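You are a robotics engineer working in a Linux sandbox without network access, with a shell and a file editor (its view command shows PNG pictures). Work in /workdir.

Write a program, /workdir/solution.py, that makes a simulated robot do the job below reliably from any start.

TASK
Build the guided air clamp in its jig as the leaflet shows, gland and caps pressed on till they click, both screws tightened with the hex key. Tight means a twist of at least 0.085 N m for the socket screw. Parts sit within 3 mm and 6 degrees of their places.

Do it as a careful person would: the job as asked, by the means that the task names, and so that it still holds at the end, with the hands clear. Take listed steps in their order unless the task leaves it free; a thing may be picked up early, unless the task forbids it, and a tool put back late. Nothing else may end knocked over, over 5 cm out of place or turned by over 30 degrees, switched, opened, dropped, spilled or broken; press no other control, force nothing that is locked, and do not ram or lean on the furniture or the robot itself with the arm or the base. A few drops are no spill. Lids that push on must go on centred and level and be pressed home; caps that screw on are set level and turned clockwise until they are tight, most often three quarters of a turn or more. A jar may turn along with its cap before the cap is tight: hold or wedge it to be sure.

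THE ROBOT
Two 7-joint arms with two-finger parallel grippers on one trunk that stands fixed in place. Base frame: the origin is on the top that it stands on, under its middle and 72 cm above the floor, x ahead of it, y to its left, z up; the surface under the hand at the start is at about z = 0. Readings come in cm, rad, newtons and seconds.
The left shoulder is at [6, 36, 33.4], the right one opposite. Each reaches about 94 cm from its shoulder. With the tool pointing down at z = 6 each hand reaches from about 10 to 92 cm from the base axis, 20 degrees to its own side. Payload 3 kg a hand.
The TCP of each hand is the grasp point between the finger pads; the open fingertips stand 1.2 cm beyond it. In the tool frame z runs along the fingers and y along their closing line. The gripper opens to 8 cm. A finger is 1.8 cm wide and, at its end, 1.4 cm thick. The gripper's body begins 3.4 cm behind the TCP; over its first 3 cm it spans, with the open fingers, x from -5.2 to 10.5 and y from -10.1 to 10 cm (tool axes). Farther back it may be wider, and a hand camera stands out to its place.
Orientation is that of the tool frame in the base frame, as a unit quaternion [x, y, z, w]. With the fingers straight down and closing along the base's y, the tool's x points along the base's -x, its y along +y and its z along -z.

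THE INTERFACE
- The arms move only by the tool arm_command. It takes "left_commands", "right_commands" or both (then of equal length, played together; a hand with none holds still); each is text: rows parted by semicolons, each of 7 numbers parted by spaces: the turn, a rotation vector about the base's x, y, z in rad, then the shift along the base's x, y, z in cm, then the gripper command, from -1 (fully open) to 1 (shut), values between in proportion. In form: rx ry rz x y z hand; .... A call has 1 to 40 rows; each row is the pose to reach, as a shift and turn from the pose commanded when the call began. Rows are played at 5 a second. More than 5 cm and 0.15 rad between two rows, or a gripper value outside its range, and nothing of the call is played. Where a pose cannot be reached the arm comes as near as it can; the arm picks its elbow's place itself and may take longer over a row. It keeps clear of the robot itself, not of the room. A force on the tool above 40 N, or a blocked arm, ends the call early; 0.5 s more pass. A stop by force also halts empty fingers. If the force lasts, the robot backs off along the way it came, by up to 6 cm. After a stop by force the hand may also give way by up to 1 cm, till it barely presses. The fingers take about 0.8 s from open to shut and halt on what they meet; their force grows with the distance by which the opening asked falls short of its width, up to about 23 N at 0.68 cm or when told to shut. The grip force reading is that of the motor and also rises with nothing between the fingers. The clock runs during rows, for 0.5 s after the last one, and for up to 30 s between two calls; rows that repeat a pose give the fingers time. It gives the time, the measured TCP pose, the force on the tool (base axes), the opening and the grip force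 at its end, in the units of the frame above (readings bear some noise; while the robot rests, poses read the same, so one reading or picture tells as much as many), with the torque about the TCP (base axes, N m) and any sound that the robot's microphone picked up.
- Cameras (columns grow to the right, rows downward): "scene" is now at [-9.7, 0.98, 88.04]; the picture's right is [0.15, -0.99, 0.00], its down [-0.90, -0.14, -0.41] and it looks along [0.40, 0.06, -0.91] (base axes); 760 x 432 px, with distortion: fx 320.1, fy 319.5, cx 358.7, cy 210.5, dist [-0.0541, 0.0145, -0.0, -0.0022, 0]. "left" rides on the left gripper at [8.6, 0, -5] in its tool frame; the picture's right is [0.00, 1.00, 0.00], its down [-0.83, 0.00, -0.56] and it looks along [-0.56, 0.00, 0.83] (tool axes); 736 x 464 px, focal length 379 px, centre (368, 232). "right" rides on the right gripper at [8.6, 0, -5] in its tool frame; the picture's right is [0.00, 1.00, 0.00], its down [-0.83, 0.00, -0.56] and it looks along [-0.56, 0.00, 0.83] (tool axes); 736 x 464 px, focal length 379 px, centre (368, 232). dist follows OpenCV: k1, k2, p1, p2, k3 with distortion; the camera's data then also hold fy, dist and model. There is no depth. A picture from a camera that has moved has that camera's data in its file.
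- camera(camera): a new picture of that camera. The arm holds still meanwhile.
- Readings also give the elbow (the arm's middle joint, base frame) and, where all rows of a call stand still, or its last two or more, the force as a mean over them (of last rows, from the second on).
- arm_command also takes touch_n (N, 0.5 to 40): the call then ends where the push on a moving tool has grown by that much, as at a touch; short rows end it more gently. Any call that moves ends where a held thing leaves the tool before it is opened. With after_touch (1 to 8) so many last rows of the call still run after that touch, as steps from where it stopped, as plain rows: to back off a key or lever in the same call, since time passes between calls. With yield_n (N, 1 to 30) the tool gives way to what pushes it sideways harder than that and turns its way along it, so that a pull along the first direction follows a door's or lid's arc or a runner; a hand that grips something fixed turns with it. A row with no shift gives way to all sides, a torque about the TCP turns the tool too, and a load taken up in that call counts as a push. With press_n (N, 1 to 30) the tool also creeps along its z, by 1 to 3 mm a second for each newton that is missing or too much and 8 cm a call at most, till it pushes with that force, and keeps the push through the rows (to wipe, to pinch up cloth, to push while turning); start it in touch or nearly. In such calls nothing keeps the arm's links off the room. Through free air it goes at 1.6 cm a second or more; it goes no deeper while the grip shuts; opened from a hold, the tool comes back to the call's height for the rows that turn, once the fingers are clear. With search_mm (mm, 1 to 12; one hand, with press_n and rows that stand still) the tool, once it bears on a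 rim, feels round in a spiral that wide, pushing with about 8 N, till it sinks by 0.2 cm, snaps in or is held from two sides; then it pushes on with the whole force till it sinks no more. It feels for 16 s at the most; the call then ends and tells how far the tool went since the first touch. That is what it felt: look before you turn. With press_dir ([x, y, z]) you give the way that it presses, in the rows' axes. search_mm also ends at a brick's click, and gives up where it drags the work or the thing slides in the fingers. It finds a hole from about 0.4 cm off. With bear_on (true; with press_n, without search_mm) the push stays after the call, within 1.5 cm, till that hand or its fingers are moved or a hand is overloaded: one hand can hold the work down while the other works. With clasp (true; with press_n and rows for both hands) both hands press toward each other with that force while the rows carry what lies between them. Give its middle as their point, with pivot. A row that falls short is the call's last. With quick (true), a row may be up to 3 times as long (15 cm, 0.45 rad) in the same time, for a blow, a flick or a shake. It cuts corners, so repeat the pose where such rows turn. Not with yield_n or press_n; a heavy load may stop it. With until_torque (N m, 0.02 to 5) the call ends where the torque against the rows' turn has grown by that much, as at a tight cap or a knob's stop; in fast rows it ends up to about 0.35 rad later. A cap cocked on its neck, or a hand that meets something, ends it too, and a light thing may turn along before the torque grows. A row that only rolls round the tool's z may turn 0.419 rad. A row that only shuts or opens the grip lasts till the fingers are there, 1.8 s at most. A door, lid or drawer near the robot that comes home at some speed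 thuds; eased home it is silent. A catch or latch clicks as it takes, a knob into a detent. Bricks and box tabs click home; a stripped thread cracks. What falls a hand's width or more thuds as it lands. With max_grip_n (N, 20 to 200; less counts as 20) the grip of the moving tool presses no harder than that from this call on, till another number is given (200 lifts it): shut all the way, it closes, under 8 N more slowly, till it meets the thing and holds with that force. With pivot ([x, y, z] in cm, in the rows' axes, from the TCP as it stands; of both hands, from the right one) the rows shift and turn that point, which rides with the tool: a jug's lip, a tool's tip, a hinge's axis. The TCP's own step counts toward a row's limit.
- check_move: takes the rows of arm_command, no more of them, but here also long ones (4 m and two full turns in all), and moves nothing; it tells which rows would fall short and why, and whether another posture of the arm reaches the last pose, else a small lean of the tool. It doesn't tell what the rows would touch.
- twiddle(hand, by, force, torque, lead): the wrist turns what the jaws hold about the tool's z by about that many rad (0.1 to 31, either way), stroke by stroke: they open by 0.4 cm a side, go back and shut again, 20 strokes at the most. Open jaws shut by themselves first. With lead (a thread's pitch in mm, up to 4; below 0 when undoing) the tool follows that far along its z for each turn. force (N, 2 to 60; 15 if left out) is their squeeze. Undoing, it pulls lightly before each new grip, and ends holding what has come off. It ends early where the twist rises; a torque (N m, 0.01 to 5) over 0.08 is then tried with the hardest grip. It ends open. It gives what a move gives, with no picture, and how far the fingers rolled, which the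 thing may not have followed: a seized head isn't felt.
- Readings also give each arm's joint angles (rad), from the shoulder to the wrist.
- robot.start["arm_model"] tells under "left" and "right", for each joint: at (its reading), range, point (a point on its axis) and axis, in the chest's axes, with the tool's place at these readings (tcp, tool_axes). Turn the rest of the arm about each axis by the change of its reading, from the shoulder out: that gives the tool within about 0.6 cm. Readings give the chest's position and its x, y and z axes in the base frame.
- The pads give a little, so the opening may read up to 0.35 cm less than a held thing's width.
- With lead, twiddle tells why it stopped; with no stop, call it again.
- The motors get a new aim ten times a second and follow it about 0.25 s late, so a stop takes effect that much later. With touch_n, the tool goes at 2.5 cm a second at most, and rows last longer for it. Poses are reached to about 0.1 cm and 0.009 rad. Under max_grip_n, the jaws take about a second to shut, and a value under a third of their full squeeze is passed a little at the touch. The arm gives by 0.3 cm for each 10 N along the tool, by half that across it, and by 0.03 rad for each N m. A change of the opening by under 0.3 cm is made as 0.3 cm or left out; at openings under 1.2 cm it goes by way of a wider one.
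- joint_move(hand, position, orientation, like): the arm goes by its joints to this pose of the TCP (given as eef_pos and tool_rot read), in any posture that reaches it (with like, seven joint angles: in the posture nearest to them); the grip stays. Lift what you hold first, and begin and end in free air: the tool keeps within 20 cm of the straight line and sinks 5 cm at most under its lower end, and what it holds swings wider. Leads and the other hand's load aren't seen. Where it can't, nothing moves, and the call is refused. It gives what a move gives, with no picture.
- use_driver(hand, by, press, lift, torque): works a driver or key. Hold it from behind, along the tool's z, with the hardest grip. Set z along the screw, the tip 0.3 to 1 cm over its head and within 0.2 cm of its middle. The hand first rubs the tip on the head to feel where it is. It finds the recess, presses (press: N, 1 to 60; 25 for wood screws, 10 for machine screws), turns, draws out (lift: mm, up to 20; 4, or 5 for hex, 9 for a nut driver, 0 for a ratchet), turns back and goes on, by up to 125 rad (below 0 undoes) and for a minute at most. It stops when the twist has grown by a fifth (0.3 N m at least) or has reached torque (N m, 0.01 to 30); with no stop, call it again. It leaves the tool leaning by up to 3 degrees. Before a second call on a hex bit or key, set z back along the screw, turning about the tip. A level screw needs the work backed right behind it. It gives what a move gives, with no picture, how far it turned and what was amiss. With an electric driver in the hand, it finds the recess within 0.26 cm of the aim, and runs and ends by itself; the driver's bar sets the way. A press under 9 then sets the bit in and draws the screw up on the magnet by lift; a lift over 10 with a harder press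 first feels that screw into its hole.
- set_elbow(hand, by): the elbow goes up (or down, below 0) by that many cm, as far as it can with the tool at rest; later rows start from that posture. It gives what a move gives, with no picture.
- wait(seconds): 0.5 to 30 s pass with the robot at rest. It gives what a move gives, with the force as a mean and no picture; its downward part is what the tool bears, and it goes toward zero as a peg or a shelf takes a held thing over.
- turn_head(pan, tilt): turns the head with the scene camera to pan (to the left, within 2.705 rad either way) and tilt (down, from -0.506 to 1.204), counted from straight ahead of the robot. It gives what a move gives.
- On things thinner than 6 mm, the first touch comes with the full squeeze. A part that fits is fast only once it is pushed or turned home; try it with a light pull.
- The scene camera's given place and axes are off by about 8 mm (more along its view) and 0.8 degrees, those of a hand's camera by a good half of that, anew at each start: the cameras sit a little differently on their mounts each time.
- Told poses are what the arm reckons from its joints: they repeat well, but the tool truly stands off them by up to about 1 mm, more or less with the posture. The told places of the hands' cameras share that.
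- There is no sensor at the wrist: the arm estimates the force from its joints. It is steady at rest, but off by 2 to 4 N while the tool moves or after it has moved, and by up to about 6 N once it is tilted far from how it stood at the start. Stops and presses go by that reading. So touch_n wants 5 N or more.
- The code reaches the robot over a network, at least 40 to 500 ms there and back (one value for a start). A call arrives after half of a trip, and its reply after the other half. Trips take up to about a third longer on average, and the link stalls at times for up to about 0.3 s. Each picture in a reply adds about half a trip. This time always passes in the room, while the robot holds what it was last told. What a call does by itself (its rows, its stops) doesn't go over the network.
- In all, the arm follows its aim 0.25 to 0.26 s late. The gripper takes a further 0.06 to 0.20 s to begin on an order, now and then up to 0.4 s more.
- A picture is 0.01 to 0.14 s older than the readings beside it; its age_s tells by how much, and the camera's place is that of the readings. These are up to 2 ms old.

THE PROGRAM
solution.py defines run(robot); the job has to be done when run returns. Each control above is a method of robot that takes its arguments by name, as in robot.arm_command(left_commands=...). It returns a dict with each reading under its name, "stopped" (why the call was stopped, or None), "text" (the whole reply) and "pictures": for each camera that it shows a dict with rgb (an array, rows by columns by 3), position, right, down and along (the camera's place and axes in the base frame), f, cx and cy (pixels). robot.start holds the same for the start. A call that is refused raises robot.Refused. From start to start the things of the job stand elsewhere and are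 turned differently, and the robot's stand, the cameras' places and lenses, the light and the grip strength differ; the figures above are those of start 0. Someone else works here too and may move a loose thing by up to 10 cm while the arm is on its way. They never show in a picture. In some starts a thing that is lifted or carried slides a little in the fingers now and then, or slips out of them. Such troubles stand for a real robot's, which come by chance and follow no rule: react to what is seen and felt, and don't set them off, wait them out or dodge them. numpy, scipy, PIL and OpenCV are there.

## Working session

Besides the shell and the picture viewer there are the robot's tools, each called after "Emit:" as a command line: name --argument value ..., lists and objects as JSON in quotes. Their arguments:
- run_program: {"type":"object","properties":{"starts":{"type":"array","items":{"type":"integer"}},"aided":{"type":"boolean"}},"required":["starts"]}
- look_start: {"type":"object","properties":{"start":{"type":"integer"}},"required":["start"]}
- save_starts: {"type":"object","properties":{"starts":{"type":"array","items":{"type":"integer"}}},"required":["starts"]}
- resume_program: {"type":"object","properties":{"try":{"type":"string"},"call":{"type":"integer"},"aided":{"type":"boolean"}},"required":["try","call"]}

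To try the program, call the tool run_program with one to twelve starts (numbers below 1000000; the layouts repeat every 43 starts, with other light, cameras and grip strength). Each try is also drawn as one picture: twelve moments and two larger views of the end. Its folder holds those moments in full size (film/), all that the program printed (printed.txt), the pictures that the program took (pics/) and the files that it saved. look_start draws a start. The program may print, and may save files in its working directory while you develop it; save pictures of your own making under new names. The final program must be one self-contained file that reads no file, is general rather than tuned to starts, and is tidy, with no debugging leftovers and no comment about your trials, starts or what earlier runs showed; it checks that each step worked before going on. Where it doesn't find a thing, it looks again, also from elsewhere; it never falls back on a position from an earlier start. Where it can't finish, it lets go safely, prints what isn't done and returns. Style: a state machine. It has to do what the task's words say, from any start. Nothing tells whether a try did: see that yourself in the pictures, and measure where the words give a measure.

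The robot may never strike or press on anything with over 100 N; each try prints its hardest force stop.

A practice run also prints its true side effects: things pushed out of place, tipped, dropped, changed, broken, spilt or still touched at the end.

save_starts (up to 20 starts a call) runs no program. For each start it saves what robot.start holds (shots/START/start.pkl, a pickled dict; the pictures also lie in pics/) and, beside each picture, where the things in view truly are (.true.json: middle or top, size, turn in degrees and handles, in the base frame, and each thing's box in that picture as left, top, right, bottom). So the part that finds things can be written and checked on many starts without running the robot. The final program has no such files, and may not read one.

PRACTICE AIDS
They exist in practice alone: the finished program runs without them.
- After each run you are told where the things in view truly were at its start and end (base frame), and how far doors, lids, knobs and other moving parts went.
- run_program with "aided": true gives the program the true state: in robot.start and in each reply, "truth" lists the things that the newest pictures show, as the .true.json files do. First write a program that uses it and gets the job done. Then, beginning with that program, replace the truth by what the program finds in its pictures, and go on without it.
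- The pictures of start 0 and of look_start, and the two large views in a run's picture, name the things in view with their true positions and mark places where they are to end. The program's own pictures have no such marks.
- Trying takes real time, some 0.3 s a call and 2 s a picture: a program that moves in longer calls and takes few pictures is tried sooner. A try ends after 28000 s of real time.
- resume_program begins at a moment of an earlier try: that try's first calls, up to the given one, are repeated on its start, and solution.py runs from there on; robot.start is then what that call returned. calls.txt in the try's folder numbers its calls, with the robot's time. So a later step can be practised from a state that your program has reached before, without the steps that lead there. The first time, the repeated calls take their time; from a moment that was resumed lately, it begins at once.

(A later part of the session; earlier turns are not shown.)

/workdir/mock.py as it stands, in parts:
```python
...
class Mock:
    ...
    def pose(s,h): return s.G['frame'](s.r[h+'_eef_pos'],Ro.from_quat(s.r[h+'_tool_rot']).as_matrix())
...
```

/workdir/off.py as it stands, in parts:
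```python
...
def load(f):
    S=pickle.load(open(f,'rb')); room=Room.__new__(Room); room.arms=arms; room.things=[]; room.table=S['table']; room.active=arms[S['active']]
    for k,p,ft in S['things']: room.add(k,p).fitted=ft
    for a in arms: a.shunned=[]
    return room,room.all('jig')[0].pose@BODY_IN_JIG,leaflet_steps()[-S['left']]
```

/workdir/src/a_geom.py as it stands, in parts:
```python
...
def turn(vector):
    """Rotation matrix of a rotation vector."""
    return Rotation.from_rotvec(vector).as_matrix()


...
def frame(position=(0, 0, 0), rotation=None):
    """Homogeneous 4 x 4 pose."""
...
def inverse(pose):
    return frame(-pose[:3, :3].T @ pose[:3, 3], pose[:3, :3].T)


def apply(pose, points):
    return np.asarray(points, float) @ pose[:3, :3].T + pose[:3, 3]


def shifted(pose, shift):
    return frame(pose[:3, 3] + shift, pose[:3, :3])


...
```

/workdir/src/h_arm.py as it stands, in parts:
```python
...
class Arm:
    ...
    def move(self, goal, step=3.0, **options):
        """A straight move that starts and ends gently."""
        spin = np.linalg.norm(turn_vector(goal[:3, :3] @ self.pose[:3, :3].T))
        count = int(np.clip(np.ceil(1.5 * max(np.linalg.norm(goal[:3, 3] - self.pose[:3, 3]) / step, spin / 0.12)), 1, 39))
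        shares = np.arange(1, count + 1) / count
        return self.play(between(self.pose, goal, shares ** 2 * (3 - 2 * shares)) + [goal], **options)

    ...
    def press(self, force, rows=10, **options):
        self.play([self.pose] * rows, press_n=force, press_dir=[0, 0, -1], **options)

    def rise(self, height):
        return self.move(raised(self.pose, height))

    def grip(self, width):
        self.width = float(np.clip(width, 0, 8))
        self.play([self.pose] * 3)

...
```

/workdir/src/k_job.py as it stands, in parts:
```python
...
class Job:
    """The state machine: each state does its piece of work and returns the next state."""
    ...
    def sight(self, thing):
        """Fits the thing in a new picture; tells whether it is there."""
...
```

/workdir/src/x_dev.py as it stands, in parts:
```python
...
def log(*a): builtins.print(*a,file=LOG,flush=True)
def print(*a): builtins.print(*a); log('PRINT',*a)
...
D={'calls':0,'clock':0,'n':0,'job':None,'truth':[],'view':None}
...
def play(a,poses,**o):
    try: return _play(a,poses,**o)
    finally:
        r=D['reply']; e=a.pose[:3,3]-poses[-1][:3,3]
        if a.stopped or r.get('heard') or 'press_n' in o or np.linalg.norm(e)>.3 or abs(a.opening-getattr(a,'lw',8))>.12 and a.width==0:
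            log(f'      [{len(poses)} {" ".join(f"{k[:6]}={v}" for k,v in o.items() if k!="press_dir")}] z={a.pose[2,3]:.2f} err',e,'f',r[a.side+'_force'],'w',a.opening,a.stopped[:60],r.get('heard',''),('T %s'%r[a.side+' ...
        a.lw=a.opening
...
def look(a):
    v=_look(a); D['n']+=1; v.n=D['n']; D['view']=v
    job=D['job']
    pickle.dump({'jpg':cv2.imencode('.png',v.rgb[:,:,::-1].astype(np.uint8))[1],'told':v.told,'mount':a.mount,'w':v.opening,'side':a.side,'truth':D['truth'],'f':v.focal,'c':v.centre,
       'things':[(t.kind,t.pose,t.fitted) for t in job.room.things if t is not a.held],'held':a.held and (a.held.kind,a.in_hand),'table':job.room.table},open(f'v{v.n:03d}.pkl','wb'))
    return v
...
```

```bash
cd /workdir && cat src/h_arm.py src/x_dev.py src/a_geom.py
```

```text
# ------------------------------------------------------------------ motion

class Trouble(Exception):
    """A step cannot go on as planned."""


class Dropped(Trouble):
    """The part has left the fingers."""


def between(start, goal, shares):
    spin = turn_vector(goal[:3, :3] @ start[:3, :3].T)
    return [frame(start[:3, 3] + share * (goal[:3, 3] - start[:3, 3]), turn(share * spin) @ start[:3, :3])
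            for share in shares]


class Arm:
    def __init__(self, robot, side):
        self.robot, self.side = robot, side
        self.sign = 1 if side == "left" else -1
        start = robot.start
        self.chain = Chain(start["arm_model"][side], frame(start["chest position"], np.array(start["chest axes"]).T))
        self.mount = np.eye(4)  # how the camera truly sits, from where it is told to be
        self.width = 8.0
        self.held, self.in_hand = None, None
        self.shunned, self.sounds = [], []
        self.read(start)

    def read(self, reply):
        self.pose = frame(reply[self.side + "_eef_pos"], Rotation.from_quat(reply[self.side + "_tool_rot"]).as_matrix())
        self.joints = np.array(reply[self.side + "_joint angles"])
        self.opening = reply[self.side + "_gripper_width"]
        self.twist = reply[self.side + "_ft_torque"][2]
        self.stopped = reply["stopped"] or ""
        self.sounds.append(str(reply.get("heard", "")))
        if self.held and ("left the tool" in self.stopped or self.opening < 0.25):
            raise Dropped("the %s slipped out" % self.held.kind)

    @property
    def load(self):
        """Pose of the held part."""
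        return self.pose @ self.in_hand

    @property
    def free_turn(self):
        """How far the wrist can still turn anticlockwise, seen from above."""
        chain = self.chain
        return (self.joints[6] - chain.low[6] if chain.mirror > 0 else chain.high[6] - self.joints[6]) - 0.2

    def holding_at(self, pose):
        """The tool pose that puts the held part at a pose."""
        return pose @ inverse(self.in_hand)

    def shuns(self, pose):
        """Whether the pose is like one that the arm has failed at."""
        return any(np.linalg.norm(pose[:3, 3] - other[:3, 3]) < 2.5 and np.trace(pose[:3, :3] @ other[:3, :3].T) > 2.95
                   for other in self.shunned)

    def rows(self, poses):
        rows = [np.r_[turn_vector(pose[:3, :3] @ self.pose[:3, :3].T), pose[:3, 3] - self.pose[:3, 3], 1 - self.width / 4]
                for pose in poses]
        return {self.side + "_commands": ";".join(" ".join("%.4f" % value for value in row) for row in rows)}

    def reaches(self, goal):
        return "would fall short" not in self.robot.check_move(**self.rows(between(self.pose, goal, (0.3, 0.6, 0.8, 1))))["text"]

    def play(self, poses, **options):
        """Moves through the poses; tells whether nothing stopped the move."""
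        self.read(self.robot.arm_command(**self.rows(poses), **options))
        return not self.stopped

    def move(self, goal, step=3.0, **options):
        """A straight move that starts and ends gently."""
        spin = np.linalg.norm(turn_vector(goal[:3, :3] @ self.pose[:3, :3].T))
        count = int(np.clip(np.ceil(1.5 * max(np.linalg.norm(goal[:3, 3] - self.pose[:3, 3]) / step, spin / 0.12)), 1, 39))
        shares = np.arange(1, count + 1) / count
        return self.play(between(self.pose, goal, shares ** 2 * (3 - 2 * shares)) + [goal], **options)

    def feel(self, goal, touch=6.0, step=0.12):
        """A slow straight move that ends at a touch."""
        count = int(np.clip(np.ceil(np.linalg.norm(goal[:3, 3] - self.pose[:3, 3]) / step), 1, 40))
        return self.play(between(self.pose, goal, np.arange(1, count + 1) / count), touch_n=touch)

    def press(self, force, rows=10, **options):
        self.play([self.pose] * rows, press_n=force, press_dir=[0, 0, -1], **options)

    def rise(self, height):
        return self.move(raised(self.pose, height))

    def grip(self, width):
        self.width = float(np.clip(width, 0, 8))
        self.play([self.pose] * 3)

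    def swing(self, pose, joints):
        self.read(self.robot.joint_move(hand=self.side, position=pose[:3, 3].tolist(), like=joints.tolist(),
                                        orientation=Rotation.from_matrix(pose[:3, :3]).as_quat().tolist()))
        if self.stopped:
            raise Trouble("the %s arm was stopped on its way" % self.side)

    def glide(self, pose, joints):
        """Follows the straight line in joint space, in pieces that are nearly straight for the tool too."""
        for pieces in (1, 2, 3, 4):
            path = np.linspace(self.joints, joints, 8 * pieces + 1)
            tools = self.chain.forward(path)[0]
            tracks = [tools[8 * k:8 * k + 9, :3, 3] for k in range(pieces)]
            if all(np.linalg.norm(track - np.linspace(track[0], track[-1], 9), axis=1).max() < 16
                   and track[:, 2].min() > track[::8, 2].min() - 4 for track in tracks):
                break
        for k in range(8, 8 * pieces, 8):
            self.swing(tools[k], path[k])
        self.swing(pose, joints)

    def look(self):
        return View(self.robot.camera(camera=self.side)["pictures"][self.side], self.mount, self.opening, self.side)


import pickle, os, time, builtins, traceback, base64, sys
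np.set_printoptions(precision=2,suppress=True,linewidth=200)
LOG=open('log.txt','w')
def log(*a): builtins.print(*a,file=LOG,flush=True)
def print(*a): builtins.print(*a); log('PRINT',*a)
NAMES={'cylinder body':'body','piston':'piston','bumper ring':'ring','rod gland':'gland','guide bush':'bush','guide rod':'rod','push plate':'plate','lock cap':'cap','seal plate':'seal','port block':'block','socket screw':'screw','tee handle hex key':'key','leaflet':'leaflet'}
D={'calls':0,'clock':0,'n':0,'job':None,'truth':[],'view':None}
class Spy:
    def __init__(s,r): s.r=r; s.start=r.start; s.Refused=r.Refused
    def __getattr__(s,k):
        f=getattr(s.r,k)
        def g(**o):
            try: r=f(**o)
            except s.Refused as e:
                log('      REFUSED',k,str(e)[:150],np.round(o.get('position',0),1)); raise
            D['calls']+=1
            if k=='joint_move':
                h=o['hand']; d=np.abs(np.subtract(r[h+'_joint angles'],o['like'])).max()
                if r['stopped'] or d>.4: log('      SWING',h,'to',np.round(o['position'],1),'at',r[h+'_eef_pos'],'like',np.round(o['like'],2),'got',np.round(r[h+'_joint angles'],2),r['stopped'])
            D['clock']=r.get('clock',D['clock']); D['reply']=r
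            if k=='camera': D['truth']=r.get('truth',[])
            if k=='check_move' and 'short' in r['text']: log('      CHECK',r['text'][:170])
            return r
        return g
_play=Arm.play
def play(a,poses,**o):
    try: return _play(a,poses,**o)
    finally:
        r=D['reply']; e=a.pose[:3,3]-poses[-1][:3,3]
        if a.stopped or r.get('heard') or 'press_n' in o or np.linalg.norm(e)>.3 or abs(a.opening-getattr(a,'lw',8))>.12 and a.width==0:
            log(f'      [{len(poses)} {" ".join(f"{k[:6]}={v}" for k,v in o.items() if k!="press_dir")}] z={a.pose[2,3]:.2f} err',e,'f',r[a.side+'_force'],'w',a.opening,a.stopped[:60],r.get('heard',''),('T %s'%r[a.side+'_ft_torque'][2]) if 'until_torque' in o else '')
        a.lw=a.opening
Arm.play=play
_look=Arm.look
def look(a):
    v=_look(a); D['n']+=1; v.n=D['n']; D['view']=v
    job=D['job']
    pickle.dump({'jpg':cv2.imencode('.png',v.rgb[:,:,::-1].astype(np.uint8))[1],'told':v.told,'mount':a.mount,'w':v.opening,'side':a.side,'truth':D['truth'],'f':v.focal,'c':v.centre,
       'things':[(t.kind,t.pose,t.fitted) for t in job.room.things if t is not a.held],'held':a.held and (a.held.kind,a.in_hand),'table':job.room.table},open(f'v{v.n:03d}.pkl','wb'))
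    return v
Arm.look=look
_align=align
def align(scene,spread,reaches=(4,3,2,1.5,1.5)):
    r=_align(scene,spread,reaches); who=sys._getframe(1).f_code.co_name; up=sys._getframe(2).f_code.co_name
    if who in('inspect','measure_work','calibrate','seen_in_seat') or up in('sight',):
        items=scene(r[0]); v=items[-1][0]
        log(f'      {who if who!="fit_edges" else up} v{v.n}',r[0][:3],np.degrees(r[0][3:6]).round(1),f'{r[1]:.2f}/{r[2]}')
        if len(items)==1:
            k=next((k for k,s in SHAPES.items() if s is items[0][1]),'body'); pickle.dump((k,items[0][2],r[1],v.screens),open(f'v{v.n:03d}.fit','ab'))
    return r
def against_truth(t):
    c=[u for u in D['truth'] if NAMES.get(u['name'])==t.kind]
    if not c: return ''
    u=min(c,key=lambda u:np.linalg.norm(u['centre']-t.middle)); return f"TRUE {u['centre']} tilt {u['tilt']} yaw {u['yaw']}"
_seek=Room.seek
def seek(room,kind,near,*a,**o):
    t=_seek(room,kind,near,*a,**o)
    log('   SEEK',kind,near,'->',t and (t.middle,'tilt',round(np.degrees(np.arccos(t.pose[2,2].clip(-1,1)))),against_truth(t)),f'v{D["n"]}')
    return t
Room.seek=seek
def save(job):
    r=job.room
    pickle.dump({'mounts':[a.mount for a in r.arms],'things':[(t.kind,t.pose,t.fitted) for t in r.things],'table':r.table,'left':len(job.steps),'lost':job.lost,'active':r.arms.index(r.active)},open(f's{D["calls"]:04d}.pkl','wb'))
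def watch(name):
    f=getattr(Job,name)
    def g(job):
        if name=='choose': save(job)
        if name not in('lift','carry','release','approach','plan_move'): log(f'{name} call {D["calls"]} t={D["clock"]:.0f}',job.steps[0].kind if name=='choose' and job.steps else '')
        n=f(job)
        if name=='plan_move' and n and n.__name__=='approach':
            p=job.plan; log('   PLAN',p.thing.kind,p.arm.side,'seat' if p.seated else f'aside {p.place.part[:3,3]}',f'c{p.cost:.1f}'+'!'*int(p.pick.cramped)+'?'*int(p.place.cramped)+' tilt',round(np.degrees(np.arcsin(p.pick.tool[2,0]))),'from',p.thing.middle,'grip',p.grip.tool[:3,3],'w',p.grip.width)
        if name=='stroke': log(f'      depth {job.depths[-1]:.2f}')
        if name=='survey': log('   STOCK lost',job.lost)
        return n
    g.__name__=name; setattr(Job,name,g)
for name in [k for k,v in vars(Job).items() if callable(v) and v.__code__.co_argcount==1 and k not in('draw_out',)]: watch(name)
_lower=Job.lower
def lower(job,part,*a):
    r=_lower(job,part,*a); log(f'      height {job.arm.load[2,3]-part[2,3]:.2f}'); return r
Job.lower=lower
_seen=Job.seen_in_seat
def seen(job,view,thing):
    r=_seen(job,view,thing); log('      SEAT',thing.kind,r if r is None else round(r,2),view and f'v{view.n}'); return r
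Job.seen_in_seat=seen
_roll=Job.roll
def roll(job,angle,*a,**o):
    r=_roll(job,angle,*a,**o); log(f'      roll {angle:.2f} T {job.arm.twist}'); return r
Job.roll=roll
STATE=None
def run(robot):
    job=D['job']=Job(Spy(robot)); first=job.survey
    if STATE:
        r=job.room; r.things[:]=[]; r.table=STATE['table']; job.steps=job.steps[-STATE['left']:]; job.lost=STATE['lost']; r.active=r.arms[STATE['active']]; first=job.choose
        for a,m in zip(r.arms,STATE['mounts']): a.mount=m; a.width=min(8,a.opening)
        for k,p,f in STATE['things']: r.add(k,p).fitted=f
    try: job.run(first)
    except Exception: print(traceback.format_exc())
    log('END',D['clock'])
import itertools

import cv2
import numpy as np
from scipy.spatial.transform import Rotation

UP = np.array([0.0, 0.0, 1.0])
SIDES = ("left", "right")


# ---------------------------------------------------------------- geometry

def turn(vector):
    """Rotation matrix of a rotation vector."""
    return Rotation.from_rotvec(vector).as_matrix()


def turn_vector(matrix):
    return Rotation.from_matrix(matrix).as_rotvec()


def frame(position=(0, 0, 0), rotation=None):
    """Homogeneous 4 x 4 pose."""
    pose = np.eye(4)
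    pose[:3, 3] = position
    if rotation is not None:
        pose[:3, :3] = rotation
    return pose


def upright(x, y, z=0.0, yaw=0.0):
    return frame((x, y, z), turn(UP * yaw))


def inverse(pose):
    return frame(-pose[:3, :3].T @ pose[:3, 3], pose[:3, :3].T)


def apply(pose, points):
    return np.asarray(points, float) @ pose[:3, :3].T + pose[:3, 3]


def shifted(pose, shift):
    return frame(pose[:3, 3] + shift, pose[:3, :3])


def raised(pose, height):
    return shifted(pose, UP * height)


def yaw_of(pose):
    return np.arctan2(pose[1, 0], pose[0, 0])


def wrap(angle, period=2 * np.pi):
    return (angle + period / 2) % period - period / 2


def unit(vectors):
    return vectors / np.maximum(np.linalg.norm(vectors, axis=-1, keepdims=True), 1e-9)


def tool_axes(yaw, tilt):
    """Tool pointing down with a level closing line; a positive tilt lifts the camera's side."""
    return turn(UP * yaw) @ turn([0, tilt, 0]) @ np.diag([-1.0, 1.0, -1.0])
```

```bash
cd /workdir && ls runs/045_start58 | head -20; grep -n "" runs/045_start58/log.txt | sed -n '/seal: PLAN/,$p' | head -70 | cut -c1-260
```

```text
calls.txt
film
film.png
log.txt
pics
printed.txt
s0051.pkl
s0070.pkl
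s0094.pkl
s0119.pkl
s0146.pkl
s0169.pkl
s0194.pkl
s0218.pkl
s0239.pkl
s0259.pkl
s0279.pkl
s0299.pkl
s0323.pkl
s0442.pkl
```

```bash
cd /workdir && awk '/choose call 323/,/choose call 442/' runs/045_start58/log.txt | cut -c1-220; sed -n '330,372p' runs/045_start58/calls.txt | cut -c1-330
```

```text
choose call 323 t=632 seal
   PLAN seal left seat c3.4 tilt 20 from [ 33.2  -26.41   0.31] grip [ 0.   -0.25  1.52] w 7.97
grasp call 332 t=651 
      sight v70 [ 0.01  0.04 -0.  ] [-0.   0.  -0.1] 1.00/196
      [19 touch_=25] z=2.01 err [ 0.03 -0.09  0.52] f [0.0, 0.9, 13.1] w 8.0   
      [2 ] z=3.38 err [-0.04  0.12 -0.61] f [0.9, -0.4, 0.8] w 7.96   
      sight v71 [ 0.11 -0.04  0.  ] [-0.   0.   0.3] 0.35/196
      sight v71 [-0.1   0.38  0.  ] [0.  0.  0.3] 1.00/196
      [19 touch_=25] z=2.02 err [ 0.05 -0.19  0.53] f [0.1, 0.9, 10.5] w 7.96   
      [3 ] z=3.44 err [-0.04  0.21 -0.55] f [2.1, 1.2, 0.0] w 7.96   
      sight v72 [ 0.14 -0.12  0.  ] [0.  0.  0.7] 0.99/196
      [19 touch_=25] z=2.01 err [ 0.09 -0.14  0.52] f [-0.5, 0.4, 13.9] w 8.0   
      [2 ] z=3.43 err [-0.05  0.08 -0.56] f [0.0, 0.1, -0.2] w 7.96   
      sight v73 [-0.08  0.24 -0.01] [-0.  -0.  -0.4] 1.00/196
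      [19 touch_=25] z=2.01 err [-0.02 -0.16  0.53] f [-0.2, 3.3, 12.2] w 7.92   
      [3 ] z=3.46 err [-0.03  0.15 -0.52] f [-0.8, -0.2, -0.9] w 7.96   
      sight v74 [ 0.08 -0.08  0.02] [-0.   0.   0.5] 1.00/196
      [19 touch_=25] z=2.06 err [-0.03 -0.08  0.56] f [0.3, 2.1, 11.8] w 8.0   
      [2 ] z=3.42 err [-0.03  0.11 -0.58] f [-0.3, 0.2, 0.7] w 7.96   
      sight v75 [-0.08  0.27 -0.  ] [-0.   0.  -0.6] 1.00/196
      [19 touch_=25] z=1.99 err [-0.01 -0.12  0.5 ] f [-0.4, 0.7, 10.8] w 7.93   
      [3 ] z=3.50 err [-0.01  0.17 -0.49] f [-1.6, -1.6, -0.4] w 7.96   
      sight v76 [-0.01 -0.09  0.  ] [-0.   0.   0.3] 0.99/196
PRINT Trouble: the fingers do not go round the seal.
back_off call 430 t=807 
search call 431 t=810 
   SEEK seal [ 33.15 -25.77   0.31] -> (array([ 33.1 , -25.83,   0.3 ]), 'tilt', 0, 'TRUE [33.2, -25.9, 0.4] tilt 0 yaw 117.0') v80
choose call 442 t=826 seal
330 651.1 s joint_move
331 651.3 s check_move
332 651.5 s camera
333 654.4 s arm_command
334 654.5 s camera
335 656.6 s arm_command
336 658.1 s arm_command
337 659.6 s arm_command
338 661.1 s arm_command
339 662.6 s arm_command
340 664.1 s arm_command
341 665.5 s arm_command
342 667.0 s arm_command
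343 668.5 s arm_command
344 670.0 s arm_command
345 671.5 s arm_command
346 673.0 s arm_command
347 674.1 s arm_command
348 678.6 s arm_command
349 679.7 s arm_command
350 679.9 s camera
351 681.5 s arm_command
352 683.0 s arm_command
353 684.7 s arm_command
354 686.2 s arm_command
355 687.7 s arm_command
356 689.2 s arm_command
357 690.7 s arm_command
358 692.2 s arm_command
359 693.7 s arm_command
360 695.2 s arm_command
361 696.7 s arm_command
362 698.2 s arm_command
363 699.2 s arm_command
364 703.7 s arm_command
365 705.2 s arm_command
366 705.4 s camera
367 707.0 s arm_command
368 708.5 s arm_command
369 710.0 s arm_command
370 711.5 s arm_command
371 713.0 s arm_command
372 714.5 s arm_command
```

```bash
cd /workdir && for d in runs/04[0-5]_start*; do n=$(awk '/PLAN seal/{p=$0} /grasp call/{g=1} /Trouble: the fingers do not/{t++} END{print t+0}' $d/log.txt); echo $d $n; done | head -80; cat vw.py
```

```text
runs/040_start6 0
runs/041_start1 0
runs/042_start10 0
runs/042_start13 0
runs/042_start24 0
runs/042_start25 0
runs/042_start35 0
runs/042_start36 0
runs/042_start39 0
runs/042_start41 0
runs/042_start44 0
runs/042_start9 0
runs/043_start25 0
runs/044_start1 0
runs/044_start11 2
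runs/044_start12 0
runs/044_start29 0
runs/044_start30 0
runs/044_start5 0
runs/045_start24 0
runs/045_start25 0
runs/045_start39 0
runs/045_start47 0
runs/045_start49 0
runs/045_start50 0
runs/045_start51 0
runs/045_start57 0
runs/045_start58 5
runs/045_start9 0
# python vw.py RUN ids [crop|auto] [scale] [lab]
import sys
exec(open('meas.py').read())
PAL=np.array([(0,0,0),(70,90,110),(255,255,255),(150,220,220),(255,60,0),(0,200,0),(0,0,255),(0,140,255),(200,0,200),(0,255,255)],np.uint8)
def getv(run,i):
    f=sorted(glob.glob(f'runs/{run}*/v{int(i):03d}.pkl'),key=len)[0]; d=pickle.load(open(f,'rb')); T=d['told']
    pic=dict(rgb=cv2.imdecode(d['jpg'],1)[:,:,::-1],f=d['f'],cx=d['c'][0]+.5,cy=d['c'][1]+.5,position=T[:3,3],right=T[:3,0],down=T[:3,1],along=T[:3,2])
    v=View(pic,d['mount'],d['w'],d['side']); v.d=d; v.fits=[]; v.n=int(i)
    v.things=[]
    for k,p,ft in d['things']: t=Thing(k,p); t.fitted=ft; v.things.append(t)
    try:
        h=open(f[:-3]+'fit','rb')
        while 1: v.fits.append(pickle.load(h))
    except (EOFError,FileNotFoundError): pass
    return v
def show(v,items,crop=(0,0,736,464),sc=.6,lab=False):
    base=PAL[unexplained(v,v.things,v.d['table']) if lab==2 else colours(v)] if lab else np.ascontiguousarray(v.rgb[:,:,::-1]).astype(np.uint8)
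    im=cv2.resize(base[crop[1]:crop[3],crop[0]:crop[2]],None,fx=sc,fy=sc,interpolation=cv2.INTER_AREA if sc<1 else cv2.INTER_CUBIC)
    for (k,pose,scr),col in zip(items,[(255,0,255),(0,255,0),(255,255,0)]*5):
        v.screens=scr; px,n,shown=trace(v,SHAPES[k],pose)
        for p in px[shown]: cv2.circle(im,tuple(np.round((p-crop[:2]+.5)*sc-.5).astype(int)),1 if sc>1 else 0,col,-1)
    return im
if __name__=='__main__':
    run=sys.argv[1]; crop=eval(sys.argv[3]) if len(sys.argv)>3 else (0,0,736,464); sc=float(sys.argv[4]) if len(sys.argv)>4 else .6
    ims=[];L=[]
    for i in sys.argv[2].split(','):
        lab={'l':1,'u':2}.get(i[-1],0); v=getv(run,i.strip('lu')); best={}
        for k,p,s,scr in v.fits:
            if k not in best or s>best[k][0]: best[k]=(s,(k,p,scr))
        ims.append(show(v,[b[1] for b in best.values()],crop,sc,lab)); L.append(i)
    mont(ims,min(len(ims),max(1,int(1500//ims[0].shape[1]))),'v/a.png',L)
```

```bash
cd /workdir && for d in runs/0[34]*_start*; do awk -v d=$d '/PLAN seal/{p=$3" "$4" "$6" "$7; if($4=="aside")p=$3" aside"; s=($NF>7)} /^grasp call/{if(s){split($0,a," "); c0=a[3]; out=""; on=1}} on&&/touch_=25/{match($0,/w [0-9.]+/); w=substr($0,RSTART,RLENGTH); match($0,/f \[[^]]*\]/); out=out" | "w" "substr($0,RSTART,RLENGTH)} on&&/^(insert|back_off|set_down|note_drop) call/{print d,p,"calls",$3-c0,$1,substr(out,1,150); on=0; s=0}' $d/log.txt; done 2>/dev/null | cut -c1-260
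```

```text
runs/033_start5 right seat tilt 20 calls 20 insert 
runs/037_start0 left seat tilt 20 calls 20 insert 
runs/039_start1 left seat tilt 20 calls 100 insert  | w 7.99 f [0.6, 1.4, 10.4] | w 7.97 f [-0.7, 0.9, 8.1] | w 7.99 f [0.7, 1.0, 11.7] | w 7.97 f [-1.0, 0.2, 10.0] | w 7.99 f [-0.3, 1.2, 11.9]
runs/039_start10 right aside calls 20 set_down 
runs/039_start10 right seat tilt 20 calls 8 insert 
runs/039_start17 left seat tilt 20 calls 8 insert 
runs/039_start2 left seat tilt 20 calls 20 insert 
runs/039_start25 right aside calls 8 set_down 
runs/039_start3 left seat tilt 30 calls 12 insert  | w 8.0 f [-1.1, 0.8, 12.4]
runs/039_start34 right seat tilt 20 calls 8 insert 
runs/039_start6 right seat tilt 25 calls 8 insert 
runs/042_start10 left seat tilt 20 calls 8 insert 
runs/042_start13 left seat tilt 20 calls 8 insert 
runs/042_start25 left seat tilt 20 calls 12 insert  | w 8.01 f [-0.5, 2.7, 13.4]
runs/042_start35 right seat tilt 20 calls 68 insert  | w 7.94 f [-0.9, -1.2, 12.0] | w 7.99 f [0.6, -2.4, 12.4] | w 7.94 f [-1.2, -0.5, 9.1]
runs/042_start36 left seat tilt 20 calls 100 insert  | w 8.01 f [-3.2, 1.0, 15.8] | w 7.96 f [-2.7, 2.9, 15.4] | w 7.99 f [-0.8, 1.2, 14.1] | w 7.99 f [-1.3, 1.7, 11.9] | w 7.99 f [-1.1, 3.7, 16.0]
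runs/042_start39 left seat tilt 20 calls 36 insert  | w 7.99 f [-1.2, 1.1, 16.4]
runs/042_start41 left seat tilt 35 calls 8 insert 
runs/044_start1 left seat tilt 20 calls 21 note_drop 
runs/044_start1 left seat tilt 20 calls 20 insert 
runs/044_start11 right seat tilt 20 calls 98 back_off  | w 7.94 f [-2.0, -2.9, 10.9] | w 7.96 f [-0.4, -2.1, 11.3] | w 7.96 f [0.8, -1.5, 8.8] | w 7.96 f [-1.2, -2.7, 11.5] | w 7.98 f [0.9, -0.8, 6.8] | w
runs/044_start11 right seat tilt 20 calls 98 back_off  | w 7.94 f [-1.6, -0.6, 10.5] | w 7.96 f [-1.6, -2.4, 11.0] | w 7.96 f [-0.5, -1.6, 10.6] | w 7.96 f [-0.6, -1.0, 13.7] | w 7.94 f [-1.2, -1.9, 8.0] 
runs/044_start11 right seat tilt 20 calls 85 note_drop  | w 7.94 f [-1.5, -1.3, 10.8] | w 7.96 f [-0.1, -1.9, 11.7] | w 7.94 f [-2.5, -1.4, 9.4] | w 7.98 f [-0.9, -2.1, 11.6]
runs/044_start11 right seat tilt 20 calls 20 insert  | w 8.0 f [-0.7, -1.1, 9.1] | w 8.0 f [-1.2, -2.7, 9.2] | w 8.0 f [-1.3, -0.4, 6.7]
runs/044_start12 right seat tilt 40 calls 21 note_drop 
runs/044_start12 left seat tilt 20 calls 20 insert 
runs/044_start30 left seat tilt 20 calls 9 note_drop 
runs/044_start5 right seat tilt 20 calls 20 note_drop 
runs/044_start5 right seat tilt 20 calls 22 insert 
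runs/045_start24 left seat tilt 20 calls 8 insert 
runs/045_start25 left seat tilt 20 calls 20 insert 
runs/045_start39 left seat tilt 20 calls 36 insert  | w 7.99 f [-3.1, 1.6, 16.5]
runs/045_start47 right seat tilt 20 calls 100 insert  | w 7.99 f [2.6, -0.3, 10.5] | w 7.97 f [-0.3, -3.2, 20.2] | w 7.94 f [-5.1, -0.7, 14.2] | w 7.97 f [0.6, -2.1, 20.4] | w 7.96 f [0.0, -0.2, 15.0]
runs/045_start49 right seat tilt 25 calls 12 insert  | w 8.0 f [-3.0, -1.6, 16.1]
runs/045_start50 left seat tilt 30 calls 8 insert 
runs/045_start51 right seat tilt 20 calls 8 insert 
runs/045_start57 left seat tilt 20 calls 68 insert  | w 8.0 f [-3.6, -0.5, 12.6] | w 7.98 f [-0.2, 1.1, 11.7] | w 7.95 f [-0.6, 1.5, 11.4]
runs/045_start58 left seat tilt 20 calls 98 back_off  | w 8.0 f [0.0, 0.9, 13.1] | w 7.96 f [0.1, 0.9, 10.5] | w 8.0 f [-0.5, 0.4, 13.9] | w 7.92 f [-0.2, 3.3, 12.2] | w 8.0 f [0.3, 2.1, 11.8] | w 7.93 f
runs/045_start58 left seat tilt 20 calls 98 back_off  | w 7.97 f [0.4, -0.1, 9.9] | w 7.92 f [-0.9, 1.5, 8.9] | w 7.98 f [0.0, 0.9, 12.1] | w 7.96 f [-1.3, 1.3, 9.7] | w 8.0 f [2.4, 0.9, 11.9] | w 7.94 f
runs/045_start58 left seat tilt 20 calls 98 back_off  | w 7.97 f [0.6, -0.5, 11.7] | w 7.93 f [-0.3, 1.4, 11.8] | w 8.0 f [0.1, 1.8, 9.5] | w 7.94 f [1.5, 2.2, 9.6] | w 7.97 f [0.8, 1.5, 8.6] | w 7.93 f 
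runs/045_start58 left seat tilt 20 calls 98 back_off  | w 7.98 f [0.8, 1.1, 10.8] | w 7.92 f [-1.7, 3.5, 9.7] | w 7.98 f [0.8, 1.5, 11.4] | w 7.93 f [-0.8, 2.4, 12.2] | w 8.0 f [1.4, 2.5, 10.6] | w 7.94 
runs/045_start9 left seat tilt 30 calls 8 insert 
```

```bash
cd /workdir && python - <<'E'
import pickle,glob,numpy as np,collections
for d in sorted(glob.glob('runs/04[2-5]_start*')):
    r=collections.defaultdict(list)
    for f in sorted(glob.glob(d+'/v*.pkl')):
        try: v=pickle.load(open(f,'rb'))
        except Exception as e: continue
        if v['w']>7.7: r[v['side']].append(v['w'])
    print(d[5:],{k:dict(collections.Counter(x)) for k,x in r.items()})
E
```

```text
042_start10 {'left': {8.0: 15, 7.87: 1, 7.94: 4}, 'right': {8.0: 11, 7.97: 2}}
042_start13 {'left': {8.01: 14, 7.9: 1, 7.95: 2}, 'right': {8.01: 13}}
042_start24 {'left': {8.0: 36, 7.97: 1}, 'right': {8.0: 13, 7.97: 10}}
042_start25 {'left': {8.01: 17, 7.93: 1, 7.96: 2}, 'right': {8.01: 16, 7.96: 1}}
042_start35 {'left': {7.99: 11}, 'right': {7.99: 11, 7.97: 6, 7.87: 1}}
042_start36 {'left': {8.01: 13, 7.96: 2, 7.99: 6, 7.92: 1}, 'right': {8.01: 11}}
042_start39 {'left': {7.99: 17, 7.92: 1, 7.96: 10}, 'right': {7.99: 11, 7.96: 4}}
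042_start41 {'left': {8.01: 13, 7.94: 2, 7.99: 5, 7.92: 1}, 'right': {8.01: 11}}
042_start44 {'left': {8.01: 16}, 'right': {8.01: 19}}
042_start9 {'left': {8.01: 17}, 'right': {8.01: 12}}
043_start25 {}
044_start1 {'left': {7.99: 57, 7.97: 11, 7.92: 1, 7.94: 5}, 'right': {7.99: 28, 7.97: 6}}
044_start11 {'left': {8.0: 30, 7.98: 5, 7.96: 11}, 'right': {8.0: 41, 7.98: 10, 7.96: 39, 7.88: 1}}
044_start12 {'left': {7.99: 34, 7.92: 1, 7.97: 8}, 'right': {7.99: 31, 7.97: 23}}
044_start29 {'left': {8.01: 10}, 'right': {8.01: 15}}
044_start30 {'left': {8.01: 72, 7.97: 5, 7.85: 1}, 'right': {8.01: 21, 7.99: 5, 7.97: 25}}
044_start5 {'left': {7.99: 73, 7.97: 21, 7.96: 13}, 'right': {7.99: 44, 7.97: 10, 7.96: 5, 7.88: 1}}
045_start24 {'left': {8.0: 14, 7.98: 5, 7.9: 1}, 'right': {8.0: 13}}
045_start25 {'left': {8.01: 13, 7.98: 1, 7.9: 1, 7.96: 2}, 'right': {8.01: 38}}
045_start39 {'left': {7.99: 17, 7.85: 1}, 'right': {7.99: 17}}
045_start47 {'left': {7.99: 13}, 'right': {7.99: 15, 7.96: 6, 7.9: 1}}
045_start49 {'left': {8.0: 13}, 'right': {8.0: 20, 7.92: 1}}
045_start50 {'left': {8.0: 14, 7.91: 1, 7.98: 2}, 'right': {8.0: 18}}
045_start51 {'left': {8.0: 11}, 'right': {8.0: 18, 7.97: 1, 7.87: 1}}
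045_start57 {'left': {8.0: 21, 7.97: 4, 7.89: 1, 7.95: 2}, 'right': {8.0: 12}}
045_start58 {'left': {8.0: 13, 7.96: 55}, 'right': {8.0: 11}}
045_start9 {'left': {8.01: 16}, 'right': {8.01: 13}}
```

```bash
cd /workdir && python - <<'E'
import json,glob
f=glob.glob('shots/0/pics/*scene*.true.json')+glob.glob('shots/0/*.true.json')
d=json.load(open(f[0]))
for t in (d if isinstance(d,list) else d.get('things',d)):
    if 'seal' in str(t.get('name')) or 'block' in str(t.get('name')): print(t)
E
grep -h -A6 "PLAN seal.* seat" runs/045_start5[01]/log.txt | cut -c1-200; cat mk.py; sed -n 1,40p src/f_room.py
```

```text
{'name': 'seal plate', 'centre': [16.3, -7.5, 0.4], 'size': [8.0, 2.4, 0.7], 'yaw': -116.0, 'tilt': 0, 'foot_top_z': [0.0, 0.7], 'box': [391, 248, 419, 271]}
{'name': 'port block', 'centre': [29.6, -22.3, 1.5], 'size': [8.0, 2.4, 3.0], 'yaw': -106.0, 'tilt': 0, 'foot_top_z': [0.0, 3.0], 'box': [445, 214, 475, 234]}
   PLAN seal left seat c4.2 tilt 30 from [ 30.1  -10.48   0.33] grip [ 0.   -0.25  1.57] w 7.97
grasp call 368 t=708 
      sight v80 [-0.05  0.02  0.03] [-0.  -0.  -0.2] 0.99/196
insert call 376 t=724 
      inspect v81 [ 0.09 -0.01  0.05] [-0.2  0.2  0.1] 0.98/184
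      measure_work v81 [0.1  0.03 0.  ] [0.1 0.  0.2] 0.80/417
      [17 touch_=6] z=4.57 err [-0.03 -0.01  0.47] f [-0.8, -1.8, -1.6] w 7.91 stopped in row 15 (left hand): the force on the tool changed  
--
   PLAN seal right seat c3.5 tilt 20 from [17.84 -3.37  0.29] grip [ 0.   -0.25  1.52] w 7.97
grasp call 336 t=625 
      sight v70 [ 0.1  -0.01  0.03] [ 0. -0. -0.] 1.00/196
      [3 ] z=1.60 err [ 0.    0.   -0.01] f [0.3, -2.1, 0.5] w 7.87   
insert call 344 t=642 
      inspect v71 [ 0.02 -0.02 -0.03] [-0.2 -0.1  0.2] 0.93/184
      measure_work v71 [0.02 0.07 0.12] [ 0.1 -0.1 -0.2] 0.85/280
import sys,pickle,base64
PARTS=('a_geom','b_shape','c_view','d_parts','e_kin','f_room','g_plan','h_arm','i_find','j_room','k_job')
src=''.join(open(f'/workdir/src/{f}.py').read() for f in PARTS)
args=sys.argv[1:]
if 'final' not in args:
    src+=open('/workdir/src/x_dev.py').read()
    for a in args:
        if a.endswith('.pkl'): src+='\nSTATE=pickle.loads(base64.b64decode(%r))\n'%base64.b64encode(open(a,'rb').read()).decode()
        elif a.endswith('.py'): src+=open(a).read()
open('/workdir/solution.py','w').write(src); compile(src,'s','exec')


# --------------------------------------------------------- room and grasps

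class Thing:
    def __init__(self, kind, pose):
        self.kind, self.pose, self.shape = kind, pose, SHAPES[kind]
        self.fitted = False

    @property
    def middle(self):
        return apply(self.pose, UP * self.shape.height / 2)

    @property
    def standing(self):
        return self.pose[2, 2] > 0.97

    @property
    def plumb(self):
        """Whether it stands, be it on its head."""
        return abs(self.pose[2, 2]) > 0.97

    def distance(self, points):
        """Distance of points from the thing; the space under an upright thing counts as part of it."""
        local = apply(inverse(self.pose), points)
        result = np.full(len(points), np.inf)
        for is_round, centre, half in self.shape.solids:
            gaps = np.abs(local - centre) - half
            if self.standing:
                gaps[:, 2] = local[:, 2] - centre[2] - half[2]
            if is_round:
                gaps = np.c_[np.hypot(*(local - centre)[:, :2].T) - half[0], gaps[:, 2]]
            result = np.minimum(result, np.linalg.norm(np.maximum(gaps, 0), axis=1) + np.minimum(gaps.max(1), 0))
        return result


def resting(kind, roll):
    """The pose of a part that lies on the table, rolled by so many degrees."""
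    rotation = turn([np.radians(roll), 0, 0])
    return frame(-UP * (np.vstack(SHAPES[kind].corners) @ rotation[2]).min(), rotation)
```

```bash
cd /workdir && cat > x_seal.py <<'E'

def straddle(self, thing, grip):
    arm = self.arm
    def leaning(angle, slide, height):
        tip = np.array([4 * side, 0, 0.08])
        rotation = turn([0, angle * side, 0])
        return thing.pose @ frame(tip - rotation @ tip + (slide * side, 0, height), rotation) @ grip.tool
    for side in (-1, 1) * 2:
        arm.move(leaning(0.055, 0.25, 0.9))
        log('open', arm.opening)
        arm.play([leaning(0.055, 0.25, 0.6)] + [leaning(0.055, 0.25 - 0.1 * k, 0.33) for k in (0, 0, 1, 2, 3, 4)]
                 + [leaning(0.055 * (1 - k / 8), -0.15 - 0.006 * k, 0.33) for k in range(1, 9)]
                 + [leaning(0, -0.2, height) for height in (0.2, 0.1, 0, 0)], touch_n=25)
        for force in (18, 24, 30, 30):
            if arm.pose[2, 3] - leaning(0, 0, 0)[2, 3] < 0.2: break
            arm.press(force)
        if arm.pose[2, 3] - leaning(0, 0, 0)[2, 3] < 0.2:
            log('IN', side, arm.opening, D['reply'][arm.side+'_grasp_force']); break
        arm.move(leaning(0, 0, 2.5))
        self.sight(thing)
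    arm.look()
    raise ZeroDivisionError
Job.straddle=straddle
E
python mk.py runs/045_start58/s0323.pkl x_seal.py
```

```text
(no output)
```

Emit:
resume_program --try "045_start58" --call 323 --aided true

```text
start 58: the program ran to its end; ended at 664 s after 15 calls; force stops 0; side effects: seal plate is still touched; picture: runs/046_start58/film.png
truly, at the start (base frame, cm): cylinder body middle [12.6, 17.5, 3.0], turned -58.0 degrees; piston middle [29.4, 14.7, 5.2], turned -62.0 degrees; bumper ring middle [41.4, 36.7, 0.5], turned 40.0 degrees; guide bush middle [16.9, -6.1, 1.3], turned 133.0 degrees; guide rod middle [44.0, 25.5, 5.6], turned -90.0 degrees; guide bush middle [29.2, 27.4, 1.3], turned -38.0 degrees; guide rod middle [44.0, 19.5, 5.6], turned -90.0 degrees; push plate middle [45.6, -20.6, 0.6], turned 1.0 degrees; seal plate middle [33.2, -26.4, 0.4], turned 116.0 degrees; port block middle [44.5, -42.5, 1.5], turned 112.0 degrees; rod gland middle [37.1, 17.1, 0.9], turned 176.0 degrees; lock cap middle [49.5, 1.2, 0.8], turned -77.0 degrees; lock cap middle [30.9, 7.9, 0.8], turned -26.0 degrees; lock cap middle [10.5, -17.2, 0.8], turned -42.0 degrees; socket screw middle [53.8, -20.2, 1.9], turned 9.0 degrees; socket screw middle [30.9, -9.8, 1.9], turned -7.0 degrees
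truly, at the end (base frame, cm): cylinder body middle [33.7, 0.1, 3.8], turned -90.0 degrees; guide bush middle [35.1, -2.9, 6.5], turned 113.0 degrees; push plate middle [35.0, 0.1, 10.4], turned 90.0 degrees; seal plate middle [33.3, -26.7, 0.4], turned 116.0 degrees; port block middle [44.5, -42.5, 1.5], turned 112.0 degrees; rod gland middle [35.0, 0.1, 6.9], turned 114.0 degrees; tee handle hex key middle [44.0, -27.0, 7.5], turned -90.0 degrees; leaflet middle [63.9, 5.0, 13.3], turned -87.0 degrees
Traceback (most recent call last):
  File "solution.py", line 2081, in run
    try: job.run(first)
         ~~~~~~~^^^^^^^
  File "solution.py", line 1505, in run
    state = state()
  File "solution.py", line 2054, in g
    n=f(job)
  File "solution.py", line 1630, in grasp
    self.straddle(thing, grip)
    ~~~~~~~~~~~~~^^^^^^^^^^^^^
  File "solution.py", line 2107, in straddle
    raise ZeroDivisionError
ZeroDivisionError
```

```bash
cd /workdir; cat runs/046_start58/log.txt | cut -c1-200 | head -30
```

```text
choose call 0 t=0 seal
   PLAN seal left seat c3.4 tilt 20 from [ 33.2  -26.41   0.31] grip [ 0.   -0.25  1.52] w 7.97
grasp call 9 t=652 
      sight v2 [0.03 0.03 0.  ] [ 0.  0. -0.] 1.00/196
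open 7.96
      [19 touch_=25] z=2.04 err [ 0.01 -0.08  0.55] f [-0.2, 1.3, 10.0] w 7.94   
      [10 press_=18] z=1.44 err [-0.03 -0.06 -0.6 ] f [-0.7, 4.4, 19.2] w 8.0   
IN -1 8.0 1.4
PRINT Traceback (most recent call last):
  File "solution.py", line 2081, in run
    try: job.run(first)
         ~~~~~~~^^^^^^^
  File "solution.py", line 1505, in run
    state = state()
  File "solution.py", line 2054, in g
    n=f(job)
  File "solution.py", line 1630, in grasp
    self.straddle(thing, grip)
    ~~~~~~~~~~~~~^^^^^^^^^^^^^
  File "solution.py", line 2107, in straddle
    raise ZeroDivisionError
ZeroDivisionError

END 663.8
```

```bash
cd /workdir && sed -i 's/for side in (-1, 1) \* 2:/for side in (1, -1) * 2:/; s/    raise ZeroDivisionError/    self.steps[:]=self.steps[:1]; raise SystemExit/' x_seal.py && sed -i 's/    except Exception: print(traceback.format_exc())/    except SystemExit: pass\n    except Exception: print(traceback.format_exc())/' src/x_dev.py && python mk.py runs/045_start58/s0323.pkl x_seal.py
```

```text
(no output)
```

Emit:
resume_program --try "045_start58" --call 323 --aided true

```text
start 58: the program ran to its end; ended at 683 s after 24 calls; force stops 1, the hardest at 40 N; side effects: seal plate is still touched; picture: runs/047_start58/film.png
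truly, at the start (base frame, cm): cylinder body middle [12.6, 17.5, 3.0], turned -58.0 degrees; piston middle [29.4, 14.7, 5.2], turned -62.0 degrees; bumper ring middle [41.4, 36.7, 0.5], turned 40.0 degrees; guide bush middle [16.9, -6.1, 1.3], turned 133.0 degrees; guide rod middle [44.0, 25.5, 5.6], turned -90.0 degrees; guide bush middle [29.2, 27.4, 1.3], turned -38.0 degrees; guide rod middle [44.0, 19.5, 5.6], turned -90.0 degrees; push plate middle [45.6, -20.6, 0.6], turned 1.0 degrees; seal plate middle [33.2, -26.4, 0.4], turned 116.0 degrees; port block middle [44.5, -42.5, 1.5], turned 112.0 degrees; rod gland middle [37.1, 17.1, 0.9], turned 176.0 degrees; lock cap middle [49.5, 1.2, 0.8], turned -77.0 degrees; lock cap middle [30.9, 7.9, 0.8], turned -26.0 degrees; lock cap middle [10.5, -17.2, 0.8], turned -42.0 degrees; socket screw middle [53.8, -20.2, 1.9], turned 9.0 degrees; socket screw middle [30.9, -9.8, 1.9], turned -7.0 degrees
truly, at the end (base frame, cm): cylinder body middle [33.7, 0.1, 3.8], turned -90.0 degrees; guide bush middle [35.1, -2.9, 6.5], turned 113.0 degrees; push plate middle [35.0, 0.1, 10.4], turned 90.0 degrees; seal plate middle [33.1, -26.4, 0.4], turned 116.0 degrees; port block middle [44.5, -42.5, 1.5], turned 112.0 degrees; rod gland middle [35.0, 0.1, 6.9], turned 114.0 degrees; tee handle hex key middle [44.0, -27.0, 7.5], turned -90.0 degrees; leaflet middle [63.9, 5.0, 13.3], turned -87.0 degrees
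```

```bash
cd /workdir; cat runs/047_start58/log.txt | cut -c1-200 | head -30
```

```text
choose call 0 t=0 seal
   PLAN seal left seat c3.4 tilt 20 from [ 33.2  -26.41   0.31] grip [ 0.   -0.25  1.52] w 7.97
grasp call 9 t=651 
      sight v2 [ 0.04  0.05 -0.  ] [ 0. -0. -0.] 1.00/196
open 7.96
      [19 touch_=25] z=2.04 err [ 0.06 -0.04  0.55] f [0.3, -0.6, 10.9] w 7.97   
      [10 press_=18] z=1.98 err [ 0.   -0.06 -0.06] f [-0.3, 2.3, 18.8] w 8.0   
      [10 press_=24] z=1.93 err [ 0.04 -0.09 -0.05] f [-0.1, 2.6, 23.9] w 8.0   
      [10 press_=30] z=1.92 err [-0.03 -0.08 -0.01] f [1.4, 2.5, 29.6] w 8.0   
      [10 press_=30] z=1.93 err [-0.01 -0.04  0.01] f [0.1, 1.2, 29.4] w 8.0   
      [3 ] z=2.47 err [-0.03  0.31 -1.52] f [0.6, -1.3, 0.0] w 7.96   
      sight v3 [ 0.12 -0.19  0.  ] [-0.   0.   0.2] 0.36/190
      sight v3 [-0.18  0.42 -0.  ] [-0.   0.   0.1] 1.00/193
open 7.96
      [19 touch_=25] z=2.02 err [ 0.02 -0.21  0.53] f [0.9, 1.7, 11.4] w 7.94   
      [10 press_=18] z=1.93 err [ 0.03 -0.14 -0.09] f [0.4, 2.2, 18.2] w 7.94   
      [10 press_=24] z=1.54 err [-0.09  0.04 -0.39] f [0.1, 0.1, 2.4] w 8.0 stopped in row 3 (left hand): the force on the tool passed i  
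IN -1 8.0 1.1
END 683.0
```

```bash
cd /workdir && cat > x_seal.py <<'E'

def straddle(self, thing, grip):
    arm = self.arm
    def leaning(angle, slide, height):
        tip = np.array([4 * side, 0, 0.08])
        rotation = turn([0, angle * side, 0])
        return thing.pose @ frame(tip - rotation @ tip + (slide * side, 0, height), rotation) @ grip.tool
    for side in SIDES_:
        arm.move(leaning(0.055, 0.25, 0.9))
        log('open', arm.opening, 'side', side)
        arm.play([leaning(0.055, 0.25, 0.6)] + [leaning(0.055, 0.25 - 0.1 * k, 0.33) for k in (0, 0, 1, 2, 3)]
                 + [leaning(0.055 * (1 - k / 6), -0.05 - 0.05 * k, 0.33) for k in range(1, 7)]
                 + [leaning(0, -0.35 - 0.05 * k, max(0, 0.33 - 0.11 * k)) for k in range(1, 14)], touch_n=30)
        for k in range(3):
            log('  at', apply(inverse(leaning(0,0,0)),arm.pose[:3,3]), arm.opening, D['reply'][arm.side+'_force'])
            if arm.pose[2, 3] - leaning(0, 0, 0)[2, 3] < 0.2: break
            arm.play([shifted(arm.pose, -side*thing.pose[:3,0]*0.05*j) for j in range(1,11)], touch_n=30)
        if arm.pose[2, 3] - leaning(0, 0, 0)[2, 3] < 0.2:
            log('IN', side, arm.opening, D['reply'][arm.side+'_grasp_force']); break
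        arm.rise(2.5)
        self.sight(thing)
    raise SystemExit
Job.straddle=straddle
SIDES_=(1,-1)*2
E
python mk.py runs/045_start58/s0323.pkl x_seal.py
```

```text
(no output)
```

Emit:
resume_program --try "045_start58" --call 323 --aided true

```text
start 58: the program ran to its end; ended at 722 s after 39 calls; force stops 0; side effects: none; picture: runs/048_start58/film.png
truly, at the start (base frame, cm): cylinder body middle [12.6, 17.5, 3.0], turned -58.0 degrees; piston middle [29.4, 14.7, 5.2], turned -62.0 degrees; bumper ring middle [41.4, 36.7, 0.5], turned 40.0 degrees; guide bush middle [16.9, -6.1, 1.3], turned 133.0 degrees; guide rod middle [44.0, 25.5, 5.6], turned -90.0 degrees; guide bush middle [29.2, 27.4, 1.3], turned -38.0 degrees; guide rod middle [44.0, 19.5, 5.6], turned -90.0 degrees; push plate middle [45.6, -20.6, 0.6], turned 1.0 degrees; seal plate middle [33.2, -26.4, 0.4], turned 116.0 degrees; port block middle [44.5, -42.5, 1.5], turned 112.0 degrees; rod gland middle [37.1, 17.1, 0.9], turned 176.0 degrees; lock cap middle [49.5, 1.2, 0.8], turned -77.0 degrees; lock cap middle [30.9, 7.9, 0.8], turned -26.0 degrees; lock cap middle [10.5, -17.2, 0.8], turned -42.0 degrees; socket screw middle [53.8, -20.2, 1.9], turned 9.0 degrees; socket screw middle [30.9, -9.8, 1.9], turned -7.0 degrees
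truly, at the end (base frame, cm): cylinder body middle [33.7, 0.1, 3.8], turned -90.0 degrees; guide bush middle [35.1, -2.9, 6.5], turned 113.0 degrees; push plate middle [35.0, 0.1, 10.4], turned 90.0 degrees; seal plate middle [33.1, -26.7, 0.4], turned 114.0 degrees; port block middle [44.5, -42.5, 1.5], turned 112.0 degrees; rod gland middle [35.0, 0.1, 6.9], turned 114.0 degrees; lock cap middle [35.0, 0.0, 11.8], turned -1.0 degrees; socket screw middle [30.9, -9.8, 1.9], turned -7.0 degrees; tee handle hex key middle [44.0, -27.0, 7.5], turned -90.0 degrees; leaflet middle [63.9, 5.0, 13.3], turned -87.0 degrees
```

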